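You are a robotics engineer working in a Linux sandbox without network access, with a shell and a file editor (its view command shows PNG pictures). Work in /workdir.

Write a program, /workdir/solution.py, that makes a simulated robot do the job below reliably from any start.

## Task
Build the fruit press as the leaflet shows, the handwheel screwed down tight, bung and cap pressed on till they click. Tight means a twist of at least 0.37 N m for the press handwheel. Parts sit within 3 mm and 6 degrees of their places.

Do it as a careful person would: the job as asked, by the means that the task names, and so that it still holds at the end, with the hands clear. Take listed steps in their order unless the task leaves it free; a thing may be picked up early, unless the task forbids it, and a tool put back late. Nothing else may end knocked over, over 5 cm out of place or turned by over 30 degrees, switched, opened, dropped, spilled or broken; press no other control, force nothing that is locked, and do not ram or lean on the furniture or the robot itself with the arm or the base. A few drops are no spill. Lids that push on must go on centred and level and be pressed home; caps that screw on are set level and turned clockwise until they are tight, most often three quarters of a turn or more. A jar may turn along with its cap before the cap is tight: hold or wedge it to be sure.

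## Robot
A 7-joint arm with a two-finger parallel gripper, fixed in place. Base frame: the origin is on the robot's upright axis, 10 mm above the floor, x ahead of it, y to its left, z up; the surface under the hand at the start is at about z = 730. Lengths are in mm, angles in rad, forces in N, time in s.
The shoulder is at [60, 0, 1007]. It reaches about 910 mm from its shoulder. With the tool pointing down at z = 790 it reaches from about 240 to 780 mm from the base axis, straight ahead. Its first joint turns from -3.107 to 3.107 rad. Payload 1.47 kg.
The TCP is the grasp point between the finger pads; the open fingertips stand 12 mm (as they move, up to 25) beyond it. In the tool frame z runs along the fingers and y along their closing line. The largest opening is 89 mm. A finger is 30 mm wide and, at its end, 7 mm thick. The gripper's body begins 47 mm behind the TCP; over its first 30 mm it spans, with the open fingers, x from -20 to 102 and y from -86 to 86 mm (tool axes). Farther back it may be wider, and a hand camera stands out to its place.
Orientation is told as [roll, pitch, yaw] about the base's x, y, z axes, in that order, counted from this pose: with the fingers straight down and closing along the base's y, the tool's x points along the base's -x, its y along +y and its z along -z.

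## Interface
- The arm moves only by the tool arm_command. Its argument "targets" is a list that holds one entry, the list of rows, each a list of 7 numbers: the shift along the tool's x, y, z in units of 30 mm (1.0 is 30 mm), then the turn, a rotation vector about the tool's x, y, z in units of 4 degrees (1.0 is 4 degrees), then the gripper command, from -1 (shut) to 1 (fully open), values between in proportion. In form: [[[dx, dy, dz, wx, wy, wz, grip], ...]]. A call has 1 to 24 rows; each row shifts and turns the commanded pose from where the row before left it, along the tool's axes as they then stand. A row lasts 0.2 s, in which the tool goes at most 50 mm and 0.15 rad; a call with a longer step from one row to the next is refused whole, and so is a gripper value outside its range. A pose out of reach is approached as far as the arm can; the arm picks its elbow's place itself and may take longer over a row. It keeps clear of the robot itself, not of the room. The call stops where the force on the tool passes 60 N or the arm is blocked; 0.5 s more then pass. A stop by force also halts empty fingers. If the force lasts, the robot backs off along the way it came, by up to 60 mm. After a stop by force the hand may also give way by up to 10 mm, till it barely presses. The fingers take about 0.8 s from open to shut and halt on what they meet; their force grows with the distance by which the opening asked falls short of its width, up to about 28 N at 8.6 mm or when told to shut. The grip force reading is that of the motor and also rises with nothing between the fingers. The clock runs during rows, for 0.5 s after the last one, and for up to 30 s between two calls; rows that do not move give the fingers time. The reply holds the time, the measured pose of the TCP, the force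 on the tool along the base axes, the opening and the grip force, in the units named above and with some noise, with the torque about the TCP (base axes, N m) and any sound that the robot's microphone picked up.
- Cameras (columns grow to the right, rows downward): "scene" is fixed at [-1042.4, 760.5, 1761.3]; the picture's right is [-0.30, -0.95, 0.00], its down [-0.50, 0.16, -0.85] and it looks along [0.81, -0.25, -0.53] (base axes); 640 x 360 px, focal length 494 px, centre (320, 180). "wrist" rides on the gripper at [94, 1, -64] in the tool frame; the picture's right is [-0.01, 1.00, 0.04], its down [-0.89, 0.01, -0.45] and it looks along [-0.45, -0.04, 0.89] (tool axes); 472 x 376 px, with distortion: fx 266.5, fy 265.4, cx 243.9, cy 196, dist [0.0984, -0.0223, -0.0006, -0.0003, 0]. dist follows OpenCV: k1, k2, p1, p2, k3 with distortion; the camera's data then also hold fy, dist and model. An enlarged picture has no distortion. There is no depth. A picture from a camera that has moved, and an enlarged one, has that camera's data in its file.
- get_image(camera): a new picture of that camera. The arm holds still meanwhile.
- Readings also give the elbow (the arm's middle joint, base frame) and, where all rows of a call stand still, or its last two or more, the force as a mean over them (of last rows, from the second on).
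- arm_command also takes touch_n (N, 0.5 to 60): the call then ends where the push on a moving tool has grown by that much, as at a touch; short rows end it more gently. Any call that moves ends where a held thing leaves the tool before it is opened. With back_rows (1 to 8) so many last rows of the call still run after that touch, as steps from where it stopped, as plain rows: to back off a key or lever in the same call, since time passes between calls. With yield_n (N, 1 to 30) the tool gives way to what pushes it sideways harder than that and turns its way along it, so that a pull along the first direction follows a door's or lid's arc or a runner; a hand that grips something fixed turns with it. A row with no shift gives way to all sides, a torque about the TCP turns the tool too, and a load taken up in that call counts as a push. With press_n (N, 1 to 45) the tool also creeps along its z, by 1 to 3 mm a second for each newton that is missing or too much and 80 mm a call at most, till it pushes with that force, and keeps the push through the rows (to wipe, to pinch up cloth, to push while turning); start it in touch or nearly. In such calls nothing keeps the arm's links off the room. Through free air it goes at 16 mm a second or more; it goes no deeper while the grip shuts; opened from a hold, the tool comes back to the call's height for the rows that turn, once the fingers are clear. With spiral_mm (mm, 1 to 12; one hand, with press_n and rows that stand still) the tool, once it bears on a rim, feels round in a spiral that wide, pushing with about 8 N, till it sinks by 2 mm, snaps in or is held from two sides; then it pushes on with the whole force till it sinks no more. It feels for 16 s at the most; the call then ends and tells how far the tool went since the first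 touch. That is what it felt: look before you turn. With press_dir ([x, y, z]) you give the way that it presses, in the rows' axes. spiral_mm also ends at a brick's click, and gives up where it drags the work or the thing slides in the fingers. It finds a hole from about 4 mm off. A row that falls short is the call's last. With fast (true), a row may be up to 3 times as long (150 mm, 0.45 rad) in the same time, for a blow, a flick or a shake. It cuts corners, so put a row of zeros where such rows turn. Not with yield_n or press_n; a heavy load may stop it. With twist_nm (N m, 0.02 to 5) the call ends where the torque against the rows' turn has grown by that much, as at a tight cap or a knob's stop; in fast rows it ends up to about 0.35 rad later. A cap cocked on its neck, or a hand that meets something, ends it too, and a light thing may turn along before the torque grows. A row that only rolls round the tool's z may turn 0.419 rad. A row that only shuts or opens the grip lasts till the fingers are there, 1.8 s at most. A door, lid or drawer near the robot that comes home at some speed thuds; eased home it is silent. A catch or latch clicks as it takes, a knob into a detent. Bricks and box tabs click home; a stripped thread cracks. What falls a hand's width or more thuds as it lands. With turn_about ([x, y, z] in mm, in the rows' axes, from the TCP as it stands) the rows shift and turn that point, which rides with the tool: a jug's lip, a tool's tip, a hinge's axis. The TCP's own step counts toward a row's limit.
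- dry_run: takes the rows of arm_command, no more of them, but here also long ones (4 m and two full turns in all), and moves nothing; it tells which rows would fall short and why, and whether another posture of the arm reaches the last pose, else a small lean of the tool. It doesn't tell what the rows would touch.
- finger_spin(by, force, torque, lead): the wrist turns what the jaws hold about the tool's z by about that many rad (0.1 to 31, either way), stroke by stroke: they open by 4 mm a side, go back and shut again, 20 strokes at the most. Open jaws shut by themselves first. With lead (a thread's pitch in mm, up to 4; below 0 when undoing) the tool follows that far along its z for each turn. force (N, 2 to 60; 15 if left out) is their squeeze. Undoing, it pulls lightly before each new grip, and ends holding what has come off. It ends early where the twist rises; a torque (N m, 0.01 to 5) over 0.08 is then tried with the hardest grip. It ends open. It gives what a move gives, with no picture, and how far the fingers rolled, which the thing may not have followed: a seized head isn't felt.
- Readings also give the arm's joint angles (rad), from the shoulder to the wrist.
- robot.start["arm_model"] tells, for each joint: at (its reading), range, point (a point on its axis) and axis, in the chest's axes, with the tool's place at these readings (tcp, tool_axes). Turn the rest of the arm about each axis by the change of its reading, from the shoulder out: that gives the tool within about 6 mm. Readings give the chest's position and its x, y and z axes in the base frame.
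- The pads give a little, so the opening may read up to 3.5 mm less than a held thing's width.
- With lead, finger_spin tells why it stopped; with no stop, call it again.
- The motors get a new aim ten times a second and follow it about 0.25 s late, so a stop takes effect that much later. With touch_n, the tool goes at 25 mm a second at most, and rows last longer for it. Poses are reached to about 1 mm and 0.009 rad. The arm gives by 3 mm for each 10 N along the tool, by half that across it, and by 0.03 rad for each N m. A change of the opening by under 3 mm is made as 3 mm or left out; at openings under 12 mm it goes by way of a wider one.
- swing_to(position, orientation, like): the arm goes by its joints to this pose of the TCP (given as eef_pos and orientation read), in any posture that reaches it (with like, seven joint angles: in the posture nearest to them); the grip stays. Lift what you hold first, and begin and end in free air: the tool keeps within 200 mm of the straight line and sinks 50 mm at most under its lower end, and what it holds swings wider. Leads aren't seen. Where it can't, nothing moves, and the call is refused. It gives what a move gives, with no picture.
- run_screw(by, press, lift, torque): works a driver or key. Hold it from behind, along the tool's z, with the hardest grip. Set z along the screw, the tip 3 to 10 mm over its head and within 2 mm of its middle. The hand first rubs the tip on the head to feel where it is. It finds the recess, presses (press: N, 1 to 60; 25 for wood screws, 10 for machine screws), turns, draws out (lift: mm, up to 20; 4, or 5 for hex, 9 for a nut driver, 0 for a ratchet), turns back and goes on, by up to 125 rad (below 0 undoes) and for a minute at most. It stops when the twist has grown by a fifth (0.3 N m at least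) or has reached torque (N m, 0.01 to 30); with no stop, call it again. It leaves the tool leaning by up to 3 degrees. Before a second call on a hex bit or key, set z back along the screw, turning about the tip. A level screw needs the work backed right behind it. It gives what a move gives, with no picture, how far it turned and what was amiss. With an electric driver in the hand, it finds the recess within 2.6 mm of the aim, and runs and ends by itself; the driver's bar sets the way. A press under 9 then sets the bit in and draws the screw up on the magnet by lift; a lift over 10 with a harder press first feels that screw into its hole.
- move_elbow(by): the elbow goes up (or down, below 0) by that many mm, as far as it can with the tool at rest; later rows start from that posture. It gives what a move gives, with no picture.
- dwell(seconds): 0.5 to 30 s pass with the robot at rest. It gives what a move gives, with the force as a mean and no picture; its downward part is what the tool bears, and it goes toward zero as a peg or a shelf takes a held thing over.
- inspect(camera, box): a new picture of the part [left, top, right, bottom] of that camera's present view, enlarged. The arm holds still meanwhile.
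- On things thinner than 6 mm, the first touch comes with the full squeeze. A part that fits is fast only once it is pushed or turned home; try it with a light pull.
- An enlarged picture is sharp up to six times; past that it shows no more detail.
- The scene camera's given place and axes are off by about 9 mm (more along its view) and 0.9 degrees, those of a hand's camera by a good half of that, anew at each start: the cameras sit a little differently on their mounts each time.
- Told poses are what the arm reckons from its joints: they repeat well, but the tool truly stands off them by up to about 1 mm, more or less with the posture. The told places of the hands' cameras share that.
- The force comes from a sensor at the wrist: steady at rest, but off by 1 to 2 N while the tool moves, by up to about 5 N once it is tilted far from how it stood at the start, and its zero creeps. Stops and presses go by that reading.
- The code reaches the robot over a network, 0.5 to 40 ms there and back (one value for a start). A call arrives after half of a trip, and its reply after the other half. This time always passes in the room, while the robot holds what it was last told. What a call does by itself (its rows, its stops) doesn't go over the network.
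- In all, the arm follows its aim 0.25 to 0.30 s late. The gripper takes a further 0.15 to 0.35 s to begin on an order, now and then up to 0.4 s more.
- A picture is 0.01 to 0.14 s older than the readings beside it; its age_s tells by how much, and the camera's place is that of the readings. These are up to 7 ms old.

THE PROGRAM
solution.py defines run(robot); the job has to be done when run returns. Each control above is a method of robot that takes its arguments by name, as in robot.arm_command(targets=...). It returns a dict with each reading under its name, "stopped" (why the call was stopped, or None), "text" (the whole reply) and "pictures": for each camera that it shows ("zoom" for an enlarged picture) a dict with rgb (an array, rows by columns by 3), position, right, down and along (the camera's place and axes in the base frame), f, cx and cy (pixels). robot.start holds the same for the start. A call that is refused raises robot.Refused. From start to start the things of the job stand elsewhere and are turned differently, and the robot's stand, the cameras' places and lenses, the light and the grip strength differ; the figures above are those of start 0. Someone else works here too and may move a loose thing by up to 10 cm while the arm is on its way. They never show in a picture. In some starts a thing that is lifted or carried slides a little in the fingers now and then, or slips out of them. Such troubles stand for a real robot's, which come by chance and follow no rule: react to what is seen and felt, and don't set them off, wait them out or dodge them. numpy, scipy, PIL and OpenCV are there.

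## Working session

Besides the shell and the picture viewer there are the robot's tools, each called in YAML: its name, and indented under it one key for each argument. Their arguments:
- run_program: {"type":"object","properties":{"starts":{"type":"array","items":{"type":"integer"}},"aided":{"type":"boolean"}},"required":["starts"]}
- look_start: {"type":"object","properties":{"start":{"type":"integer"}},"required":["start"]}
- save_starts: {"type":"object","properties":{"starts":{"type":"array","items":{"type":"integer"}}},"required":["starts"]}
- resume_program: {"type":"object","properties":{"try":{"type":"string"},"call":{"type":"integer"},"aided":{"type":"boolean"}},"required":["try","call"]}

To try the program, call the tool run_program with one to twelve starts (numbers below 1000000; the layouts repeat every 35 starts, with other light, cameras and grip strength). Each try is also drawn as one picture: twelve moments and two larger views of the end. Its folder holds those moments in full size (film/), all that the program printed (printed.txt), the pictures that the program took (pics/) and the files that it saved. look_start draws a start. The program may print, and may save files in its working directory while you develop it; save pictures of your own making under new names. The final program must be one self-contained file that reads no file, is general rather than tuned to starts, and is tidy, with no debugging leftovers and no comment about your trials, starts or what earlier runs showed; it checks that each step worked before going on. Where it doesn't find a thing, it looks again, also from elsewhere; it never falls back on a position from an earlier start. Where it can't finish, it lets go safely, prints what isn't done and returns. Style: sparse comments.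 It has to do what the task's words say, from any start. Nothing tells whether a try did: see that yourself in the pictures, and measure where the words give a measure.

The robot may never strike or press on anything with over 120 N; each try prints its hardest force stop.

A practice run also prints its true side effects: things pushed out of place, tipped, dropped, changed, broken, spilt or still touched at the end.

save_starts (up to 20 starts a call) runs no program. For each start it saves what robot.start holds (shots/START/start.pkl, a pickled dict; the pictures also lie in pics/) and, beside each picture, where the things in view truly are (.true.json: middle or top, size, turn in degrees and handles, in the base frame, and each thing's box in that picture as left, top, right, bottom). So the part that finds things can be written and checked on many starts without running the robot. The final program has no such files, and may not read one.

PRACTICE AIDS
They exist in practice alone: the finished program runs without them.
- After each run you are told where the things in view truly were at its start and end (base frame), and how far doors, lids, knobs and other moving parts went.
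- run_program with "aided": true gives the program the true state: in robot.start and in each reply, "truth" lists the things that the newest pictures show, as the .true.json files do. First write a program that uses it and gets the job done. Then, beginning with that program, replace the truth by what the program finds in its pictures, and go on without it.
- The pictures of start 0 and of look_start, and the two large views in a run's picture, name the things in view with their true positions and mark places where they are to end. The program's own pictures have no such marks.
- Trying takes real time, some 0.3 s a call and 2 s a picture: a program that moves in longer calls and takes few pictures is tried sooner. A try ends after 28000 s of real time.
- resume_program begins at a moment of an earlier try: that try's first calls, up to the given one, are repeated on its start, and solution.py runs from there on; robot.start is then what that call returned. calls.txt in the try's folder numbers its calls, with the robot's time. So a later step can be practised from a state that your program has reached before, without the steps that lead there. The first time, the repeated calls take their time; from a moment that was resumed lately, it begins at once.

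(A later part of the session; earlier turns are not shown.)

run_program:
  starts: [24,25,26,27,28,29,30,31,32,33,34]

```text
start 24: the program ran to its end; ended at 32 s after 56 calls; force stops 0; side effects: none; picture: runs/018_start24/film.png
truly, at the start (base frame, mm): oak stave middle [677.0, -393.0, 800.0], turned 93.0 degrees; oak stave middle [634.0, -395.0, 800.0], turned 93.0 degrees; oak stave middle [592.0, -397.0, 800.0], turned 93.0 degrees; oak stave middle [549.0, -399.0, 800.0], turned 93.0 degrees; oak stave middle [506.0, -401.0, 800.0], turned 93.0 degrees; oak stave middle [680.0, -458.0, 800.0], turned 93.0 degrees; oak stave middle [637.0, -460.0, 800.0], turned -89.0 degrees; oak stave middle [595.0, -462.0, 800.0], turned 93.0 degrees; oak stave middle [552.0, -464.0, 800.0], turned 93.0 degrees; oak stave middle [509.0, -466.0, 800.0], turned 93.0 degrees; basket hoop middle [89.0, -449.0, 758.0], turned -179.0 degrees; drain grid middle [-140.0, -479.0, 756.0], turned 39.0 degrees; pressing plate middle [181.0, -630.0, 778.0], turned 168.0 degrees; pressing block middle [-131.0, -698.0, 758.0], turned 164.0 degrees; pressing block middle [-63.0, -424.0, 758.0], turned 138.0 degrees; thrust ring middle [263.0, -373.0, 752.0], turned -177.0 degrees
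truly, at the end (base frame, mm): oak stave middle [677.0, -393.0, 800.0], turned 93.0 degrees; oak stave middle [634.0, -395.0, 800.0], turned 93.0 degrees; oak stave middle [592.0, -397.0, 800.0], turned 93.0 degrees; oak stave middle [549.0, -399.0, 800.0], turned 93.0 degrees; oak stave middle [506.0, -401.0, 800.0], turned 93.0 degrees; oak stave middle [680.0, -458.0, 800.0], turned 93.0 degrees; oak stave middle [637.0, -460.0, 800.0], turned -89.0 degrees; oak stave middle [595.0, -462.0, 800.0], turned 93.0 degrees; oak stave middle [552.0, -464.0, 800.0], turned 93.0 degrees; oak stave middle [509.0, -466.0, 800.0], turned 93.0 degrees; basket hoop middle [89.0, -449.0, 758.0], turned -179.0 degrees; drain grid middle [-140.0, -479.0, 756.0], turned 39.0 degrees; pressing plate middle [181.0, -630.0, 778.0], turned 168.0 degrees; pressing block middle [-131.0, -698.0, 758.0], turned 164.0 degrees; pressing block middle [-63.0, -424.0, 758.0], turned 138.0 degrees; thrust ring middle [263.0, -373.0, 752.0], turned -177.0 degrees
   dry would fall short: row 8, 9, 10 (row 8: joint 1 at its end (1 is at the shoulder); short by 13.0 mm and 0.122 rad; another posture of the arm reaches the last pose)
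skip 629.577201664872
   dry would fall short: row 5, 6, 7 (row 5: joint 1 at its end (1 is at the shoulder); short by 15.0 mm and 0.052 rad; another posture of the arm reaches the last pose)
skip 597.9410035623124
   dry would fall short: row 8, 9, 10, 11, 12, 13, 14, 15, 16, 17, 18 (row 8: joint 1 at its end (1 is at the shoulder); short by 11.0 mm and 0.035 rad; another posture of the a
skip 599.2559632373511
   dry would fall short: row 9, 10, 11, 12, 13, 14, 15, 16, 17, 18, 19, 20 (row 9: joint 1 at its end (1 is at the shoulder); short by 24.0 mm and 0.052 rad; another posture of 
skip 599.2559632373511
   dry would fall short: row 9, 10, 11, 12, 13, 14, 15, 16, 17, 18, 19, 20, 21, 22 (row 9: joint 1 at its end (1 is at the shoulder); short by 4.0 mm and 0.017 rad; another post
skip 599.2559632373511
   dry would fall short: row 9, 10, 11, 12, 13, 14, 15, 16, 17 (row 9: joint 1 at its end (1 is at the shoulder); short by 34.0 mm and 0.087 rad; another posture of the arm reac
skip 599.255963237351
   dry would fall short: row 8, 9, 10, 11, 12, 13 (row 8: joint 1 at its end (1 is at the shoulder); short by 23.0 mm and 0.052 rad; another posture of the arm reaches the last 
skip 599.2559632373511
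   dry would fall short: row 7, 8, 9 (row 7: joint 1 at its end (1 is at the shoulder); short by 31.0 mm and 0.087 rad; another posture of the arm reaches the last pose)
skip 599.2559632373511
   dry would fall short: row 5 (row 5: joint 1 at its end (1 is at the shoulder); short by 29.0 mm and 0.105 rad; another posture of the arm reaches the last pose)
skip 599.2559632373511

start 25: the program ran to its end; ended at 41 s after 73 calls; force stops 0; side effects: none; picture: runs/018_start25/film.png
truly, at the start (base frame, mm): oak stave middle [42.0, 682.0, 798.0], turned -133.0 degrees; oak stave middle [72.0, 655.0, 798.0], turned -133.0 degrees; oak stave middle [102.0, 627.0, 798.0], turned 44.0 degrees; oak stave middle [132.0, 600.0, 798.0], turned -133.0 degrees; oak stave middle [161.0, 572.0, 798.0], turned -133.0 degrees; oak stave middle [84.0, 728.0, 798.0], turned -133.0 degrees; oak stave middle [114.0, 700.0, 798.0], turned -133.0 degrees; oak stave middle [143.0, 673.0, 798.0], turned -133.0 degrees; oak stave middle [173.0, 645.0, 798.0], turned -133.0 degrees; oak stave middle [203.0, 618.0, 798.0], turned -133.0 degrees; basket hoop middle [503.0, 210.0, 759.0], turned -1.0 degrees; drain grid middle [556.0, -53.0, 756.0], turned -76.0 degrees; pressing plate middle [685.0, 277.0, 778.0], turned -44.0 degrees; pressing block middle [381.0, 572.0, 758.0], turned -54.0 degrees; pressing block middle [294.0, 505.0, 758.0], turned -56.0 degrees; thrust ring middle [627.0, 131.0, 753.0], turned -86.0 degrees
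truly, at the end (base frame, mm): oak stave middle [42.0, 682.0, 798.0], turned -133.0 degrees; oak stave middle [72.0, 655.0, 798.0], turned -133.0 degrees; oak stave middle [102.0, 627.0, 798.0], turned 44.0 degrees; oak stave middle [132.0, 600.0, 798.0], turned -133.0 degrees; oak stave middle [161.0, 572.0, 798.0], turned -133.0 degrees; oak stave middle [84.0, 728.0, 798.0], turned -133.0 degrees; oak stave middle [114.0, 700.0, 798.0], turned -133.0 degrees; oak stave middle [143.0, 673.0, 798.0], turned -133.0 degrees; oak stave middle [173.0, 645.0, 798.0], turned -133.0 degrees; oak stave middle [203.0, 618.0, 798.0], turned -133.0 degrees; drain grid middle [556.0, -53.0, 756.0], turned -76.0 degrees; pressing plate middle [685.0, 277.0, 778.0], turned -44.0 degrees; pressing block middle [381.0, 572.0, 758.0], turned -54.0 degrees; pressing block middle [294.0, 505.0, 758.0], turned -56.0 degrees; spindle cap middle [631.0, 382.0, 757.0], turned -117.0 degrees; stave rack middle [123.0, 650.0, 758.0], turned -43.0 degrees
   dry would fall short: row 8 (row 8: the arm would meet the robot's body; short by 6.0 mm and 0.035 rad; another posture of the arm reaches the last pose)
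skip 436.61876197223086
   dry would fall short: row 2, 3, 4, 5 (row 2: the arm would meet the robot's body; short by 24.0 mm and 0.052 rad; another posture of the arm reaches the last pose)
skip 599.255963237351
   dry would fall short: row 2, 3, 4, 5, 6, 7, 8, 9 (row 2: the arm would meet the robot's body; short by 29.0 mm and 0.052 rad; another posture of the arm reaches the last pose
skip 599.2559632373511

start 26: the program ran to its end; ended at 46 s after 82 calls; force stops 0; side effects: none; picture: runs/018_start26/film.png
truly, at the start (base frame, mm): oak stave middle [528.0, 469.0, 779.0], turned -166.0 degrees; oak stave middle [538.0, 431.0, 779.0], turned 14.0 degrees; oak stave middle [548.0, 392.0, 779.0], turned 17.0 degrees; oak stave middle [558.0, 354.0, 779.0], turned -166.0 degrees; oak stave middle [568.0, 315.0, 779.0], turned -166.0 degrees; oak stave middle [587.0, 484.0, 779.0], turned -166.0 degrees; oak stave middle [597.0, 446.0, 779.0], turned -166.0 degrees; oak stave middle [607.0, 407.0, 779.0], turned -166.0 degrees; oak stave middle [617.0, 369.0, 779.0], turned -166.0 degrees; oak stave middle [627.0, 331.0, 779.0], turned -166.0 degrees; basket hoop middle [379.0, -106.0, 740.0], turned -111.0 degrees; drain grid middle [347.0, -280.0, 738.0], turned 180.0 degrees; pressing plate middle [580.0, -363.0, 759.0], turned -23.0 degrees; pressing block middle [444.0, -273.0, 740.0], turned -174.0 degrees; pressing block middle [534.0, -210.0, 740.0], turned 4.0 degrees; thrust ring middle [685.0, 70.0, 734.0], turned -61.0 degrees
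truly, at the end (base frame, mm): oak stave middle [528.0, 469.0, 779.0], turned -166.0 degrees; oak stave middle [538.0, 431.0, 779.0], turned 14.0 degrees; oak stave middle [548.0, 392.0, 779.0], turned 17.0 degrees; oak stave middle [558.0, 354.0, 779.0], turned -166.0 degrees; oak stave middle [568.0, 315.0, 779.0], turned -166.0 degrees; oak stave middle [587.0, 484.0, 779.0], turned -166.0 degrees; oak stave middle [597.0, 446.0, 779.0], turned -166.0 degrees; oak stave middle [607.0, 407.0, 779.0], turned -166.0 degrees; oak stave middle [617.0, 369.0, 779.0], turned -166.0 degrees; oak stave middle [627.0, 331.0, 779.0], turned -166.0 degrees; basket hoop middle [379.0, -106.0, 740.0], turned -111.0 degrees; drain grid middle [347.0, -280.0, 738.0], turned 180.0 degrees; pressing plate middle [580.0, -363.0, 759.0], turned -23.0 degrees; pressing block middle [444.0, -273.0, 740.0], turned -174.0 degrees; pressing block middle [534.0, -210.0, 740.0], turned 4.0 degrees; thrust ring middle [685.0, 70.0, 734.0], turned -61.0 degrees

start 27: the program ran to its end; ended at 44 s after 79 calls; force stops 0; side effects: none; picture: runs/018_start27/film.png
truly, at the start (base frame, mm): oak stave middle [335.0, 678.0, 784.0], turned -173.0 degrees; oak stave middle [340.0, 638.0, 784.0], turned -173.0 degrees; oak stave middle [345.0, 598.0, 784.0], turned -173.0 degrees; oak stave middle [350.0, 558.0, 784.0], turned -173.0 degrees; oak stave middle [355.0, 518.0, 784.0], turned -173.0 degrees; oak stave middle [396.0, 685.0, 784.0], turned -173.0 degrees; oak stave middle [401.0, 645.0, 784.0], turned -173.0 degrees; oak stave middle [406.0, 605.0, 784.0], turned -176.0 degrees; oak stave middle [411.0, 565.0, 784.0], turned -173.0 degrees;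 oak stave middle [416.0, 525.0, 784.0], turned -173.0 degrees; basket hoop middle [454.0, 54.0, 745.0], turned -87.0 degrees; drain grid middle [413.0, -84.0, 743.0], turned 18.0 degrees; pressing plate middle [554.0, -181.0, 764.0], turned 12.0 degrees; pressing block middle [601.0, 94.0, 745.0], turned -72.0 degrees; pressing block middle [716.0, -67.0, 745.0], turned 46.0 degrees; thrust ring middle [355.0, 238.0, 739.0], turned -41.0 degrees
truly, at the end (base frame, mm): oak stave middle [335.0, 678.0, 784.0], turned -173.0 degrees; oak stave middle [340.0, 638.0, 784.0], turned -173.0 degrees; oak stave middle [345.0, 598.0, 784.0], turned -173.0 degrees; oak stave middle [350.0, 558.0, 784.0], turned -173.0 degrees; oak stave middle [355.0, 518.0, 784.0], turned -173.0 degrees; oak stave middle [396.0, 685.0, 784.0], turned -173.0 degrees; oak stave middle [401.0, 645.0, 784.0], turned -173.0 degrees; oak stave middle [406.0, 605.0, 784.0], turned -176.0 degrees; oak stave middle [411.0, 565.0, 784.0], turned -173.0 degrees; oak stave middle [416.0, 525.0, 784.0], turned -173.0 degrees; basket hoop middle [454.0, 54.0, 745.0], turned -87.0 degrees; drain grid middle [413.0, -84.0, 743.0], turned 18.0 degrees; pressing plate middle [554.0, -181.0, 764.0], turned 12.0 degrees; pressing block middle [601.0, 94.0, 745.0], turned -72.0 degrees; pressing block middle [716.0, -67.0, 745.0], turned 46.0 degrees; thrust ring middle [355.0, 238.0, 739.0], turned -41.0 degrees
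   dry would fall short: row 5 (row 5: the arm would meet the robot's body; short by 6.0 mm and 0.017 rad; another posture of the arm reaches the last pose)
skip 206.6787295915883

start 28: the program ran to its end; ended at 45 s after 82 calls; force stops 0; side effects: none; picture: runs/018_start28/film.png
truly, at the start (base frame, mm): oak stave middle [474.0, 304.0, 779.0], turned -165.0 degrees; oak stave middle [485.0, 265.0, 779.0], turned -165.0 degrees; oak stave middle [495.0, 226.0, 779.0], turned -165.0 degrees; oak stave middle [506.0, 188.0, 779.0], turned -165.0 degrees; oak stave middle [517.0, 149.0, 779.0], turned -165.0 degrees; oak stave middle [533.0, 320.0, 779.0], turned -165.0 degrees; oak stave middle [543.0, 281.0, 779.0], turned -165.0 degrees; oak stave middle [554.0, 243.0, 779.0], turned -165.0 degrees; oak stave middle [565.0, 204.0, 779.0], turned -165.0 degrees; oak stave middle [575.0, 165.0, 779.0], turned -165.0 degrees; basket hoop middle [525.0, -272.0, 740.0], turned -64.0 degrees; drain grid middle [505.0, -460.0, 738.0], turned -89.0 degrees; pressing plate middle [743.0, -204.0, 759.0], turned -180.0 degrees; pressing block middle [459.0, -29.0, 740.0], turned 130.0 degrees; pressing block middle [709.0, 186.0, 740.0], turned 168.0 degrees; thrust ring middle [419.0, 192.0, 734.0], turned 113.0 degrees
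truly, at the end (base frame, mm): oak stave middle [474.0, 304.0, 779.0], turned -165.0 degrees; oak stave middle [485.0, 265.0, 779.0], turned -165.0 degrees; oak stave middle [495.0, 226.0, 779.0], turned -165.0 degrees; oak stave middle [506.0, 188.0, 779.0], turned -165.0 degrees; oak stave middle [517.0, 149.0, 779.0], turned -165.0 degrees; oak stave middle [533.0, 320.0, 779.0], turned -165.0 degrees; oak stave middle [543.0, 281.0, 779.0], turned -165.0 degrees; oak stave middle [554.0, 243.0, 779.0], turned -165.0 degrees; oak stave middle [565.0, 204.0, 779.0], turned -165.0 degrees; oak stave middle [575.0, 165.0, 779.0], turned -165.0 degrees; basket hoop middle [525.0, -272.0, 740.0], turned -64.0 degrees; drain grid middle [505.0, -460.0, 738.0], turned -89.0 degrees; pressing plate middle [743.0, -204.0, 759.0], turned -180.0 degrees; pressing block middle [459.0, -29.0, 740.0], turned 130.0 degrees; pressing block middle [709.0, 186.0, 740.0], turned 168.0 degrees; thrust ring middle [419.0, 192.0, 734.0], turned 113.0 degrees

start 29: the program ran to its end; ended at 31 s after 48 calls; force stops 0; side effects: none; picture: runs/018_start29/film.png
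truly, at the start (base frame, mm): oak stave middle [384.0, 316.0, 783.0], turned -180.0 degrees; oak stave middle [384.0, 277.0, 783.0], turned -180.0 degrees; oak stave middle [384.0, 238.0, 783.0], turned -180.0 degrees; oak stave middle [384.0, 199.0, 783.0], turned -180.0 degrees; oak stave middle [384.0, 160.0, 783.0], turned -180.0 degrees; oak stave middle [443.0, 316.0, 783.0], turned -180.0 degrees; oak stave middle [443.0, 277.0, 783.0], turned -180.0 degrees; oak stave middle [443.0, 238.0, 783.0], turned -180.0 degrees; oak stave middle [443.0, 199.0, 783.0], turned -180.0 degrees; oak stave middle [443.0, 160.0, 783.0], turned 177.0 degrees; basket hoop middle [429.0, -270.0, 745.0], turned 91.0 degrees; drain grid middle [506.0, -462.0, 743.0], turned 37.0 degrees; pressing plate middle [740.0, -452.0, 763.0], turned -30.0 degrees; pressing block middle [632.0, -297.0, 745.0], turned -12.0 degrees; pressing block middle [349.0, -73.0, 745.0], turned -131.0 degrees; thrust ring middle [585.0, 139.0, 739.0], turned 69.0 degrees
truly, at the end (base frame, mm): oak stave middle [384.0, 316.0, 783.0], turned -180.0 degrees; oak stave middle [384.0, 277.0, 783.0], turned -180.0 degrees; oak stave middle [384.0, 238.0, 783.0], turned -180.0 degrees; oak stave middle [384.0, 199.0, 783.0], turned -180.0 degrees; oak stave middle [384.0, 160.0, 783.0], turned -180.0 degrees; oak stave middle [443.0, 316.0, 783.0], turned -180.0 degrees; oak stave middle [443.0, 277.0, 783.0], turned -180.0 degrees; oak stave middle [443.0, 238.0, 783.0], turned -180.0 degrees; oak stave middle [443.0, 199.0, 783.0], turned -180.0 degrees; oak stave middle [443.0, 160.0, 783.0], turned 177.0 degrees; basket hoop middle [429.0, -270.0, 745.0], turned 91.0 degrees; drain grid middle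 [506.0, -462.0, 743.0], turned 37.0 degrees; pressing plate middle [740.0, -452.0, 763.0], turned -30.0 degrees; pressing block middle [632.0, -297.0, 745.0], turned -12.0 degrees; pressing block middle [349.0, -73.0, 745.0], turned -131.0 degrees; thrust ring middle [585.0, 139.0, 739.0], turned 69.0 degrees
   dry would fall short: row 2 (row 2: the arm would meet the robot's body; short by 6.0 mm and 0.035 rad; another posture of the arm reaches the last pose)
skip 416.9097099439803
   dry would fall short: row 8 (row 8: the arm would meet the robot's body; short by 10.0 mm and 0.105 rad; another posture of the arm reaches the last pose)
skip 568.5526779224773
   dry would fall short: row 1 (row 1: the arm would meet the robot's body; short by 7.0 mm and 0.052 rad; another posture of the arm reaches the last pose)
skip 498.312950811232
   dry would fall short: row 1, 2, 3, 4, 5, 6, 7, 8, 9, 10, 11, 12, 13, 14, 15, 16, 17, 18, 19, 20, 21, 22, 23, 24 (row 1: the arm would meet the robot's body; short by 19.0 mm 
skip 599.2559632373511
   dry would fall short: row 1, 2, 3, 4, 5, 6, 7, 8 (row 1: the arm would meet the robot's body; short by 21.0 mm and 0.122 rad; another posture of the arm reaches the last pose
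skip 599.255963237351
   dry would fall short: row 1, 2, 3, 4, 5, 6, 7, 8, 9, 10, 11, 12, 13, 14, 15, 16, 17 (row 1: the arm would meet the robot's body; short by 24.0 mm and 0.14 rad; another postur
skip 599.2559632373511
   dry would fall short: row 1, 2, 3, 4, 5, 6, 7, 8, 9 (row 1: the arm would meet the robot's body; short by 23.0 mm and 0.14 rad; another posture of the arm reaches the last po
skip 599.2559632373511
   dry would fall short: row 1, 2, 3, 4, 5, 6, 7, 8, 9, 10, 11, 12, 13, 14, 15 (row 1: the arm would meet the robot's body; short by 21.0 mm and 0.122 rad; another posture of th
skip 599.255963237351
   dry would fall short: row 1, 2, 3, 4, 5, 6, 7, 8, 9, 10, 11 (row 1: the arm would meet the robot's body; short by 20.0 mm and 0.122 rad; another posture of the arm reaches th
skip 599.2559632373512
   dry would fall short: row 1, 2, 3, 4, 5, 6, 7 (row 1: the arm would meet the robot's body; short by 20.0 mm and 0.105 rad; another posture of the arm reaches the last pose)
skip 599.2559632373511
   dry would fall short: row 1 (row 1: the arm would meet the robot's body; short by 10.0 mm and 0.052 rad; another posture of the arm reaches the last pose)
skip 599.255963237351
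   dry would fall short: row 6 (row 6: the arm would meet the robot's body; short by 23.0 mm and 0.087 rad; another posture of the arm reaches the last pose)
skip 599.2559632373511

start 30: the program ran to its end; ended at 45 s after 79 calls; force stops 0; side effects: none; picture: runs/018_start30/film.png
truly, at the start (base frame, mm): oak stave middle [-4.0, 615.0, 800.0], turned -133.0 degrees; oak stave middle [27.0, 586.0, 800.0], turned -133.0 degrees; oak stave middle [58.0, 557.0, 800.0], turned -133.0 degrees; oak stave middle [89.0, 528.0, 800.0], turned -133.0 degrees; oak stave middle [121.0, 499.0, 800.0], turned -133.0 degrees; oak stave middle [40.0, 662.0, 800.0], turned -133.0 degrees; oak stave middle [71.0, 633.0, 800.0], turned 47.0 degrees; oak stave middle [102.0, 604.0, 800.0], turned -133.0 degrees; oak stave middle [134.0, 575.0, 800.0], turned -133.0 degrees; oak stave middle [165.0, 547.0, 800.0], turned -133.0 degrees; basket hoop middle [399.0, 191.0, 758.0], turned 129.0 degrees; drain grid middle [525.0, 66.0, 756.0], turned -96.0 degrees; pressing plate middle [560.0, 265.0, 778.0], turned -101.0 degrees; pressing block middle [677.0, 396.0, 758.0], turned 55.0 degrees; pressing block middle [625.0, 131.0, 758.0], turned -77.0 degrees; thrust ring middle [535.0, 355.0, 752.0], turned -128.0 degrees
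truly, at the end (base frame, mm): oak stave middle [-4.0, 615.0, 800.0], turned -133.0 degrees; oak stave middle [27.0, 586.0, 800.0], turned -133.0 degrees; oak stave middle [58.0, 557.0, 800.0], turned -133.0 degrees; oak stave middle [89.0, 528.0, 800.0], turned -133.0 degrees; oak stave middle [121.0, 499.0, 800.0], turned -133.0 degrees; oak stave middle [40.0, 662.0, 800.0], turned -133.0 degrees; oak stave middle [71.0, 633.0, 800.0], turned 47.0 degrees; oak stave middle [102.0, 604.0, 800.0], turned -133.0 degrees; oak stave middle [134.0, 575.0, 800.0], turned -133.0 degrees; oak stave middle [165.0, 547.0, 800.0], turned -133.0 degrees; basket hoop middle [399.0, 191.0, 758.0], turned 129.0 degrees; drain grid middle [525.0, 66.0, 756.0], turned -96.0 degrees; pressing plate middle [560.0, 265.0, 778.0], turned -101.0 degrees; pressing block middle [677.0, 396.0, 758.0], turned 55.0 degrees; pressing block middle [625.0, 131.0, 758.0], turned -77.0 degrees; thrust ring middle [535.0, 355.0, 752.0], turned -128.0 degrees
   dry would fall short: row 5 (row 5: the arm would meet the robot's body; short by 26.0 mm and 0.052 rad; another posture of the arm reaches the last pose)
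skip 599.2559632373511

start 31: the program ran to its end; ended at 45 s after 76 calls; force stops 0; side effects: none; picture: runs/018_start31/film.png
truly, at the start (base frame, mm): oak stave middle [137.0, 619.0, 790.0], turned -144.0 degrees; oak stave middle [160.0, 588.0, 790.0], turned -144.0 degrees; oak stave middle [183.0, 556.0, 790.0], turned -144.0 degrees; oak stave middle [206.0, 525.0, 790.0], turned 37.0 degrees; oak stave middle [229.0, 493.0, 790.0], turned -144.0 degrees; oak stave middle [185.0, 655.0, 790.0], turned -144.0 degrees; oak stave middle [208.0, 623.0, 790.0], turned -144.0 degrees; oak stave middle [231.0, 591.0, 790.0], turned -144.0 degrees; oak stave middle [254.0, 560.0, 790.0], turned -144.0 degrees; oak stave middle [277.0, 528.0, 790.0], turned -144.0 degrees; basket hoop middle [461.0, 174.0, 752.0], turned -49.0 degrees; drain grid middle [528.0, -4.0, 750.0], turned -109.0 degrees; pressing plate middle [624.0, 207.0, 770.0], turned 144.0 degrees; pressing block middle [368.0, 646.0, 752.0], turned -23.0 degrees; pressing block middle [722.0, 235.0, 752.0], turned -162.0 degrees; thrust ring middle [287.0, 257.0, 746.0], turned 96.0 degrees
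truly, at the end (base frame, mm): oak stave middle [137.0, 619.0, 790.0], turned -144.0 degrees; oak stave middle [160.0, 588.0, 790.0], turned -144.0 degrees; oak stave middle [183.0, 556.0, 790.0], turned -144.0 degrees; oak stave middle [206.0, 525.0, 790.0], turned 37.0 degrees; oak stave middle [229.0, 493.0, 790.0], turned -144.0 degrees; oak stave middle [185.0, 655.0, 790.0], turned -144.0 degrees; oak stave middle [208.0, 623.0, 790.0], turned -144.0 degrees; oak stave middle [231.0, 591.0, 790.0], turned -144.0 degrees; oak stave middle [254.0, 560.0, 790.0], turned -144.0 degrees; oak stave middle [277.0, 528.0, 790.0], turned -144.0 degrees; basket hoop middle [461.0, 174.0, 752.0], turned -49.0 degrees; drain grid middle [528.0, -4.0, 750.0], turned -109.0 degrees; pressing plate middle [624.0, 207.0, 770.0], turned 144.0 degrees; pressing block middle [368.0, 646.0, 752.0], turned -23.0 degrees; pressing block middle [722.0, 235.0, 752.0], turned -162.0 degrees; thrust ring middle [287.0, 257.0, 746.0], turned 96.0 degrees
   dry would fall short: row 1, 2, 3, 4, 5 (row 1: the arm would meet the robot's body; short by 9.0 mm and 0.017 rad; another posture of the arm reaches the last pose)
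skip 599.2559632373511
   dry would fall short: row 1, 2, 3, 4, 5, 6, 7, 8, 9 (row 1: the arm would meet the robot's body; short by 29.0 mm and 0.052 rad; another posture of the arm reaches the last p
skip 599.2559632373511

start 32: the program ran to its end; ended at 46 s after 82 calls; force stops 0; side effects: none; picture: runs/018_start32/film.png
truly, at the start (base frame, mm): oak stave middle [194.0, 640.0, 798.0], turned -126.0 degrees; oak stave middle [227.0, 616.0, 798.0], turned -126.0 degrees; oak stave middle [260.0, 592.0, 798.0], turned -126.0 degrees; oak stave middle [293.0, 568.0, 798.0], turned -126.0 degrees; oak stave middle [326.0, 544.0, 798.0], turned -126.0 degrees; oak stave middle [231.0, 690.0, 798.0], turned -126.0 degrees; oak stave middle [263.0, 666.0, 798.0], turned -126.0 degrees; oak stave middle [296.0, 642.0, 798.0], turned -126.0 degrees; oak stave middle [329.0, 618.0, 798.0], turned -126.0 degrees; oak stave middle [362.0, 594.0, 798.0], turned -126.0 degrees; basket hoop middle [478.0, 172.0, 758.0], turned -60.0 degrees; drain grid middle [654.0, 139.0, 756.0], turned -154.0 degrees; pressing plate middle [635.0, 294.0, 777.0], turned -109.0 degrees; pressing block middle [748.0, 238.0, 758.0], turned 114.0 degrees; pressing block middle [545.0, -4.0, 758.0], turned -73.0 degrees; thrust ring middle [389.0, 282.0, 752.0], turned 18.0 degrees
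truly, at the end (base frame, mm): oak stave middle [194.0, 640.0, 798.0], turned -126.0 degrees; oak stave middle [227.0, 616.0, 798.0], turned -126.0 degrees; oak stave middle [260.0, 592.0, 798.0], turned -126.0 degrees; oak stave middle [293.0, 568.0, 798.0], turned -126.0 degrees; oak stave middle [326.0, 544.0, 798.0], turned -126.0 degrees; oak stave middle [231.0, 690.0, 798.0], turned -126.0 degrees; oak stave middle [263.0, 666.0, 798.0], turned -126.0 degrees; oak stave middle [296.0, 642.0, 798.0], turned -126.0 degrees; oak stave middle [329.0, 618.0, 798.0], turned -126.0 degrees; oak stave middle [362.0, 594.0, 798.0], turned -126.0 degrees; basket hoop middle [478.0, 172.0, 758.0], turned -60.0 degrees; drain grid middle [654.0, 139.0, 756.0], turned -154.0 degrees; pressing plate middle [635.0, 294.0, 777.0], turned -109.0 degrees; pressing block middle [748.0, 238.0, 758.0], turned 114.0 degrees; pressing block middle [545.0, -4.0, 758.0], turned -73.0 degrees; thrust ring middle [389.0, 282.0, 752.0], turned 18.0 degrees

start 33: the program ran to its end; ended at 53 s after 83 calls; force stops 0; side effects: none; picture: runs/018_start33/film.png
truly, at the start (base frame, mm): oak stave middle [534.0, 24.0, 794.0], turned 149.0 degrees; oak stave middle [513.0, -10.0, 794.0], turned 149.0 degrees; oak stave middle [492.0, -44.0, 794.0], turned 146.0 degrees; oak stave middle [471.0, -78.0, 794.0], turned 149.0 degrees; oak stave middle [450.0, -112.0, 794.0], turned 149.0 degrees; oak stave middle [586.0, -8.0, 794.0], turned 149.0 degrees; oak stave middle [565.0, -42.0, 794.0], turned 149.0 degrees; oak stave middle [544.0, -76.0, 794.0], turned 149.0 degrees; oak stave middle [523.0, -110.0, 794.0], turned 149.0 degrees; oak stave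 middle [502.0, -144.0, 794.0], turned 149.0 degrees; basket hoop middle [177.0, -453.0, 756.0], turned -104.0 degrees; drain grid middle [51.0, -634.0, 754.0], turned -70.0 degrees; pressing plate middle [315.0, -550.0, 774.0], turned 132.0 degrees; pressing block middle [440.0, -645.0, 755.0], turned -70.0 degrees; pressing block middle [583.0, 133.0, 755.0], turned 61.0 degrees; thrust ring middle [277.0, -159.0, 750.0], turned -83.0 degrees
truly, at the end (base frame, mm): basket hoop middle [177.0, -453.0, 756.0], turned -104.0 degrees; pressing plate middle [315.0, -550.0, 774.0], turned 132.0 degrees; pressing block middle [440.0, -645.0, 755.0], turned -70.0 degrees; pressing block middle [583.0, 133.0, 755.0], turned 61.0 degrees; thrust ring middle [277.0, -159.0, 750.0], turned -83.0 degrees; press handwheel middle [288.0, -681.0, 754.0], turned -38.0 degrees; spindle cap middle [579.0, -303.0, 754.0], turned -84.0 degrees; drain bung middle [255.0, -764.0, 756.0], turned -109.0 degrees

start 34: the program ran to its end; ended at 41 s after 68 calls; force stops 0; side effects: none; picture: runs/018_start34/film.png
truly, at the start (base frame, mm): oak stave middle [705.0, 18.0, 785.0], turned 139.0 degrees; oak stave middle [679.0, -12.0, 785.0], turned 139.0 degrees; oak stave middle [654.0, -42.0, 785.0], turned 139.0 degrees; oak stave middle [628.0, -71.0, 785.0], turned 139.0 degrees; oak stave middle [602.0, -101.0, 785.0], turned 139.0 degrees; oak stave middle [750.0, -21.0, 785.0], turned -39.0 degrees; oak stave middle [725.0, -51.0, 785.0], turned 139.0 degrees; oak stave middle [699.0, -81.0, 785.0], turned 139.0 degrees; oak stave middle [673.0, -111.0, 785.0], turned 139.0 degrees; oak stave middle [647.0, -140.0, 785.0], turned 139.0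 degrees; basket hoop middle [208.0, -429.0, 747.0], turned -146.0 degrees; drain grid middle [130.0, -591.0, 745.0], turned 20.0 degrees; pressing plate middle [406.0, -588.0, 765.0], turned 63.0 degrees; pressing block middle [543.0, -177.0, 747.0], turned -13.0 degrees; pressing block middle [313.0, -501.0, 747.0], turned -63.0 degrees; thrust ring middle [612.0, -232.0, 741.0], turned 151.0 degrees
truly, at the end (base frame, mm): oak stave middle [705.0, 18.0, 785.0], turned 139.0 degrees; oak stave middle [679.0, -12.0, 785.0], turned 139.0 degrees; oak stave middle [654.0, -42.0, 785.0], turned 139.0 degrees; oak stave middle [628.0, -71.0, 785.0], turned 139.0 degrees; oak stave middle [602.0, -101.0, 785.0], turned 139.0 degrees; oak stave middle [750.0, -21.0, 785.0], turned -39.0 degrees; oak stave middle [725.0, -51.0, 785.0], turned 139.0 degrees; oak stave middle [699.0, -81.0, 785.0], turned 139.0 degrees; oak stave middle [673.0, -111.0, 785.0], turned 139.0 degrees; oak stave middle [647.0, -140.0, 785.0], turned 139.0 degrees; basket hoop middle [208.0, -429.0, 747.0], turned -146.0 degrees; drain grid middle [130.0, -591.0, 745.0], turned 20.0 degrees; pressing plate middle [406.0, -588.0, 765.0], turned 63.0 degrees; pressing block middle [543.0, -177.0, 747.0], turned -13.0 degrees; pressing block middle [313.0, -501.0, 747.0], turned -63.0 degrees; thrust ring middle [612.0, -232.0, 741.0], turned 151.0 degrees
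   dry would fall short: row 5, 6, 7, 8, 9, 10, 11, 12, 13, 14, 15, 16, 17, 18, 19, 20, 21, 22, 23, 24 (row 5: joint 1 at its end (1 is at the shoulder); short by 31.0 mm and 0.
skip 599.2559632373511
   dry would fall short: row 5, 6, 7, 8, 9, 10, 11, 12, 13, 14, 15, 16, 17, 18, 19, 20 (row 5: joint 1 at its end (1 is at the shoulder); short by 30.0 mm and 0.07 rad; another 
skip 599.2559632373512
   dry would fall short: row 5, 6, 7, 8, 9, 10, 11, 12, 13, 14, 15, 16 (row 5: joint 1 at its end (1 is at the shoulder); short by 28.0 mm and 0.07 rad; another posture of the a
skip 599.2559632373511
   dry would fall short: row 5, 6, 7, 8, 9, 10, 11, 12 (row 5: joint 1 at its end (1 is at the shoulder); short by 25.0 mm and 0.052 rad; another posture of the arm reaches the 
skip 599.2559632373511
   dry would fall short: row 5, 6, 7, 8 (row 5: joint 1 at its end (1 is at the shoulder); short by 11.0 mm and 0.017 rad; another posture of the arm reaches the last pose)
skip 599.2559632373511
```

```bash
cd /workdir && ls && ls dev dev/src && wc -l dev/src/*.py
```

```text
dev
pics
runs
shots
solution.py
start0
dev:
build.py
cal0.py
data.py
e1.py
e10.py
e2.py
e3.py
e4.py
e5.py
e6.py
e7.py
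e8.py
e9.py
lib0.py
lib1.py
meas.py
mont.py
show.py
sol.py
src

dev/src:
a_geom.py
b_arm.py
c_view.py
d_solids.py
  122 dev/src/a_geom.py
   94 dev/src/b_arm.py
  160 dev/src/c_view.py
   19 dev/src/d_solids.py
  395 total
```

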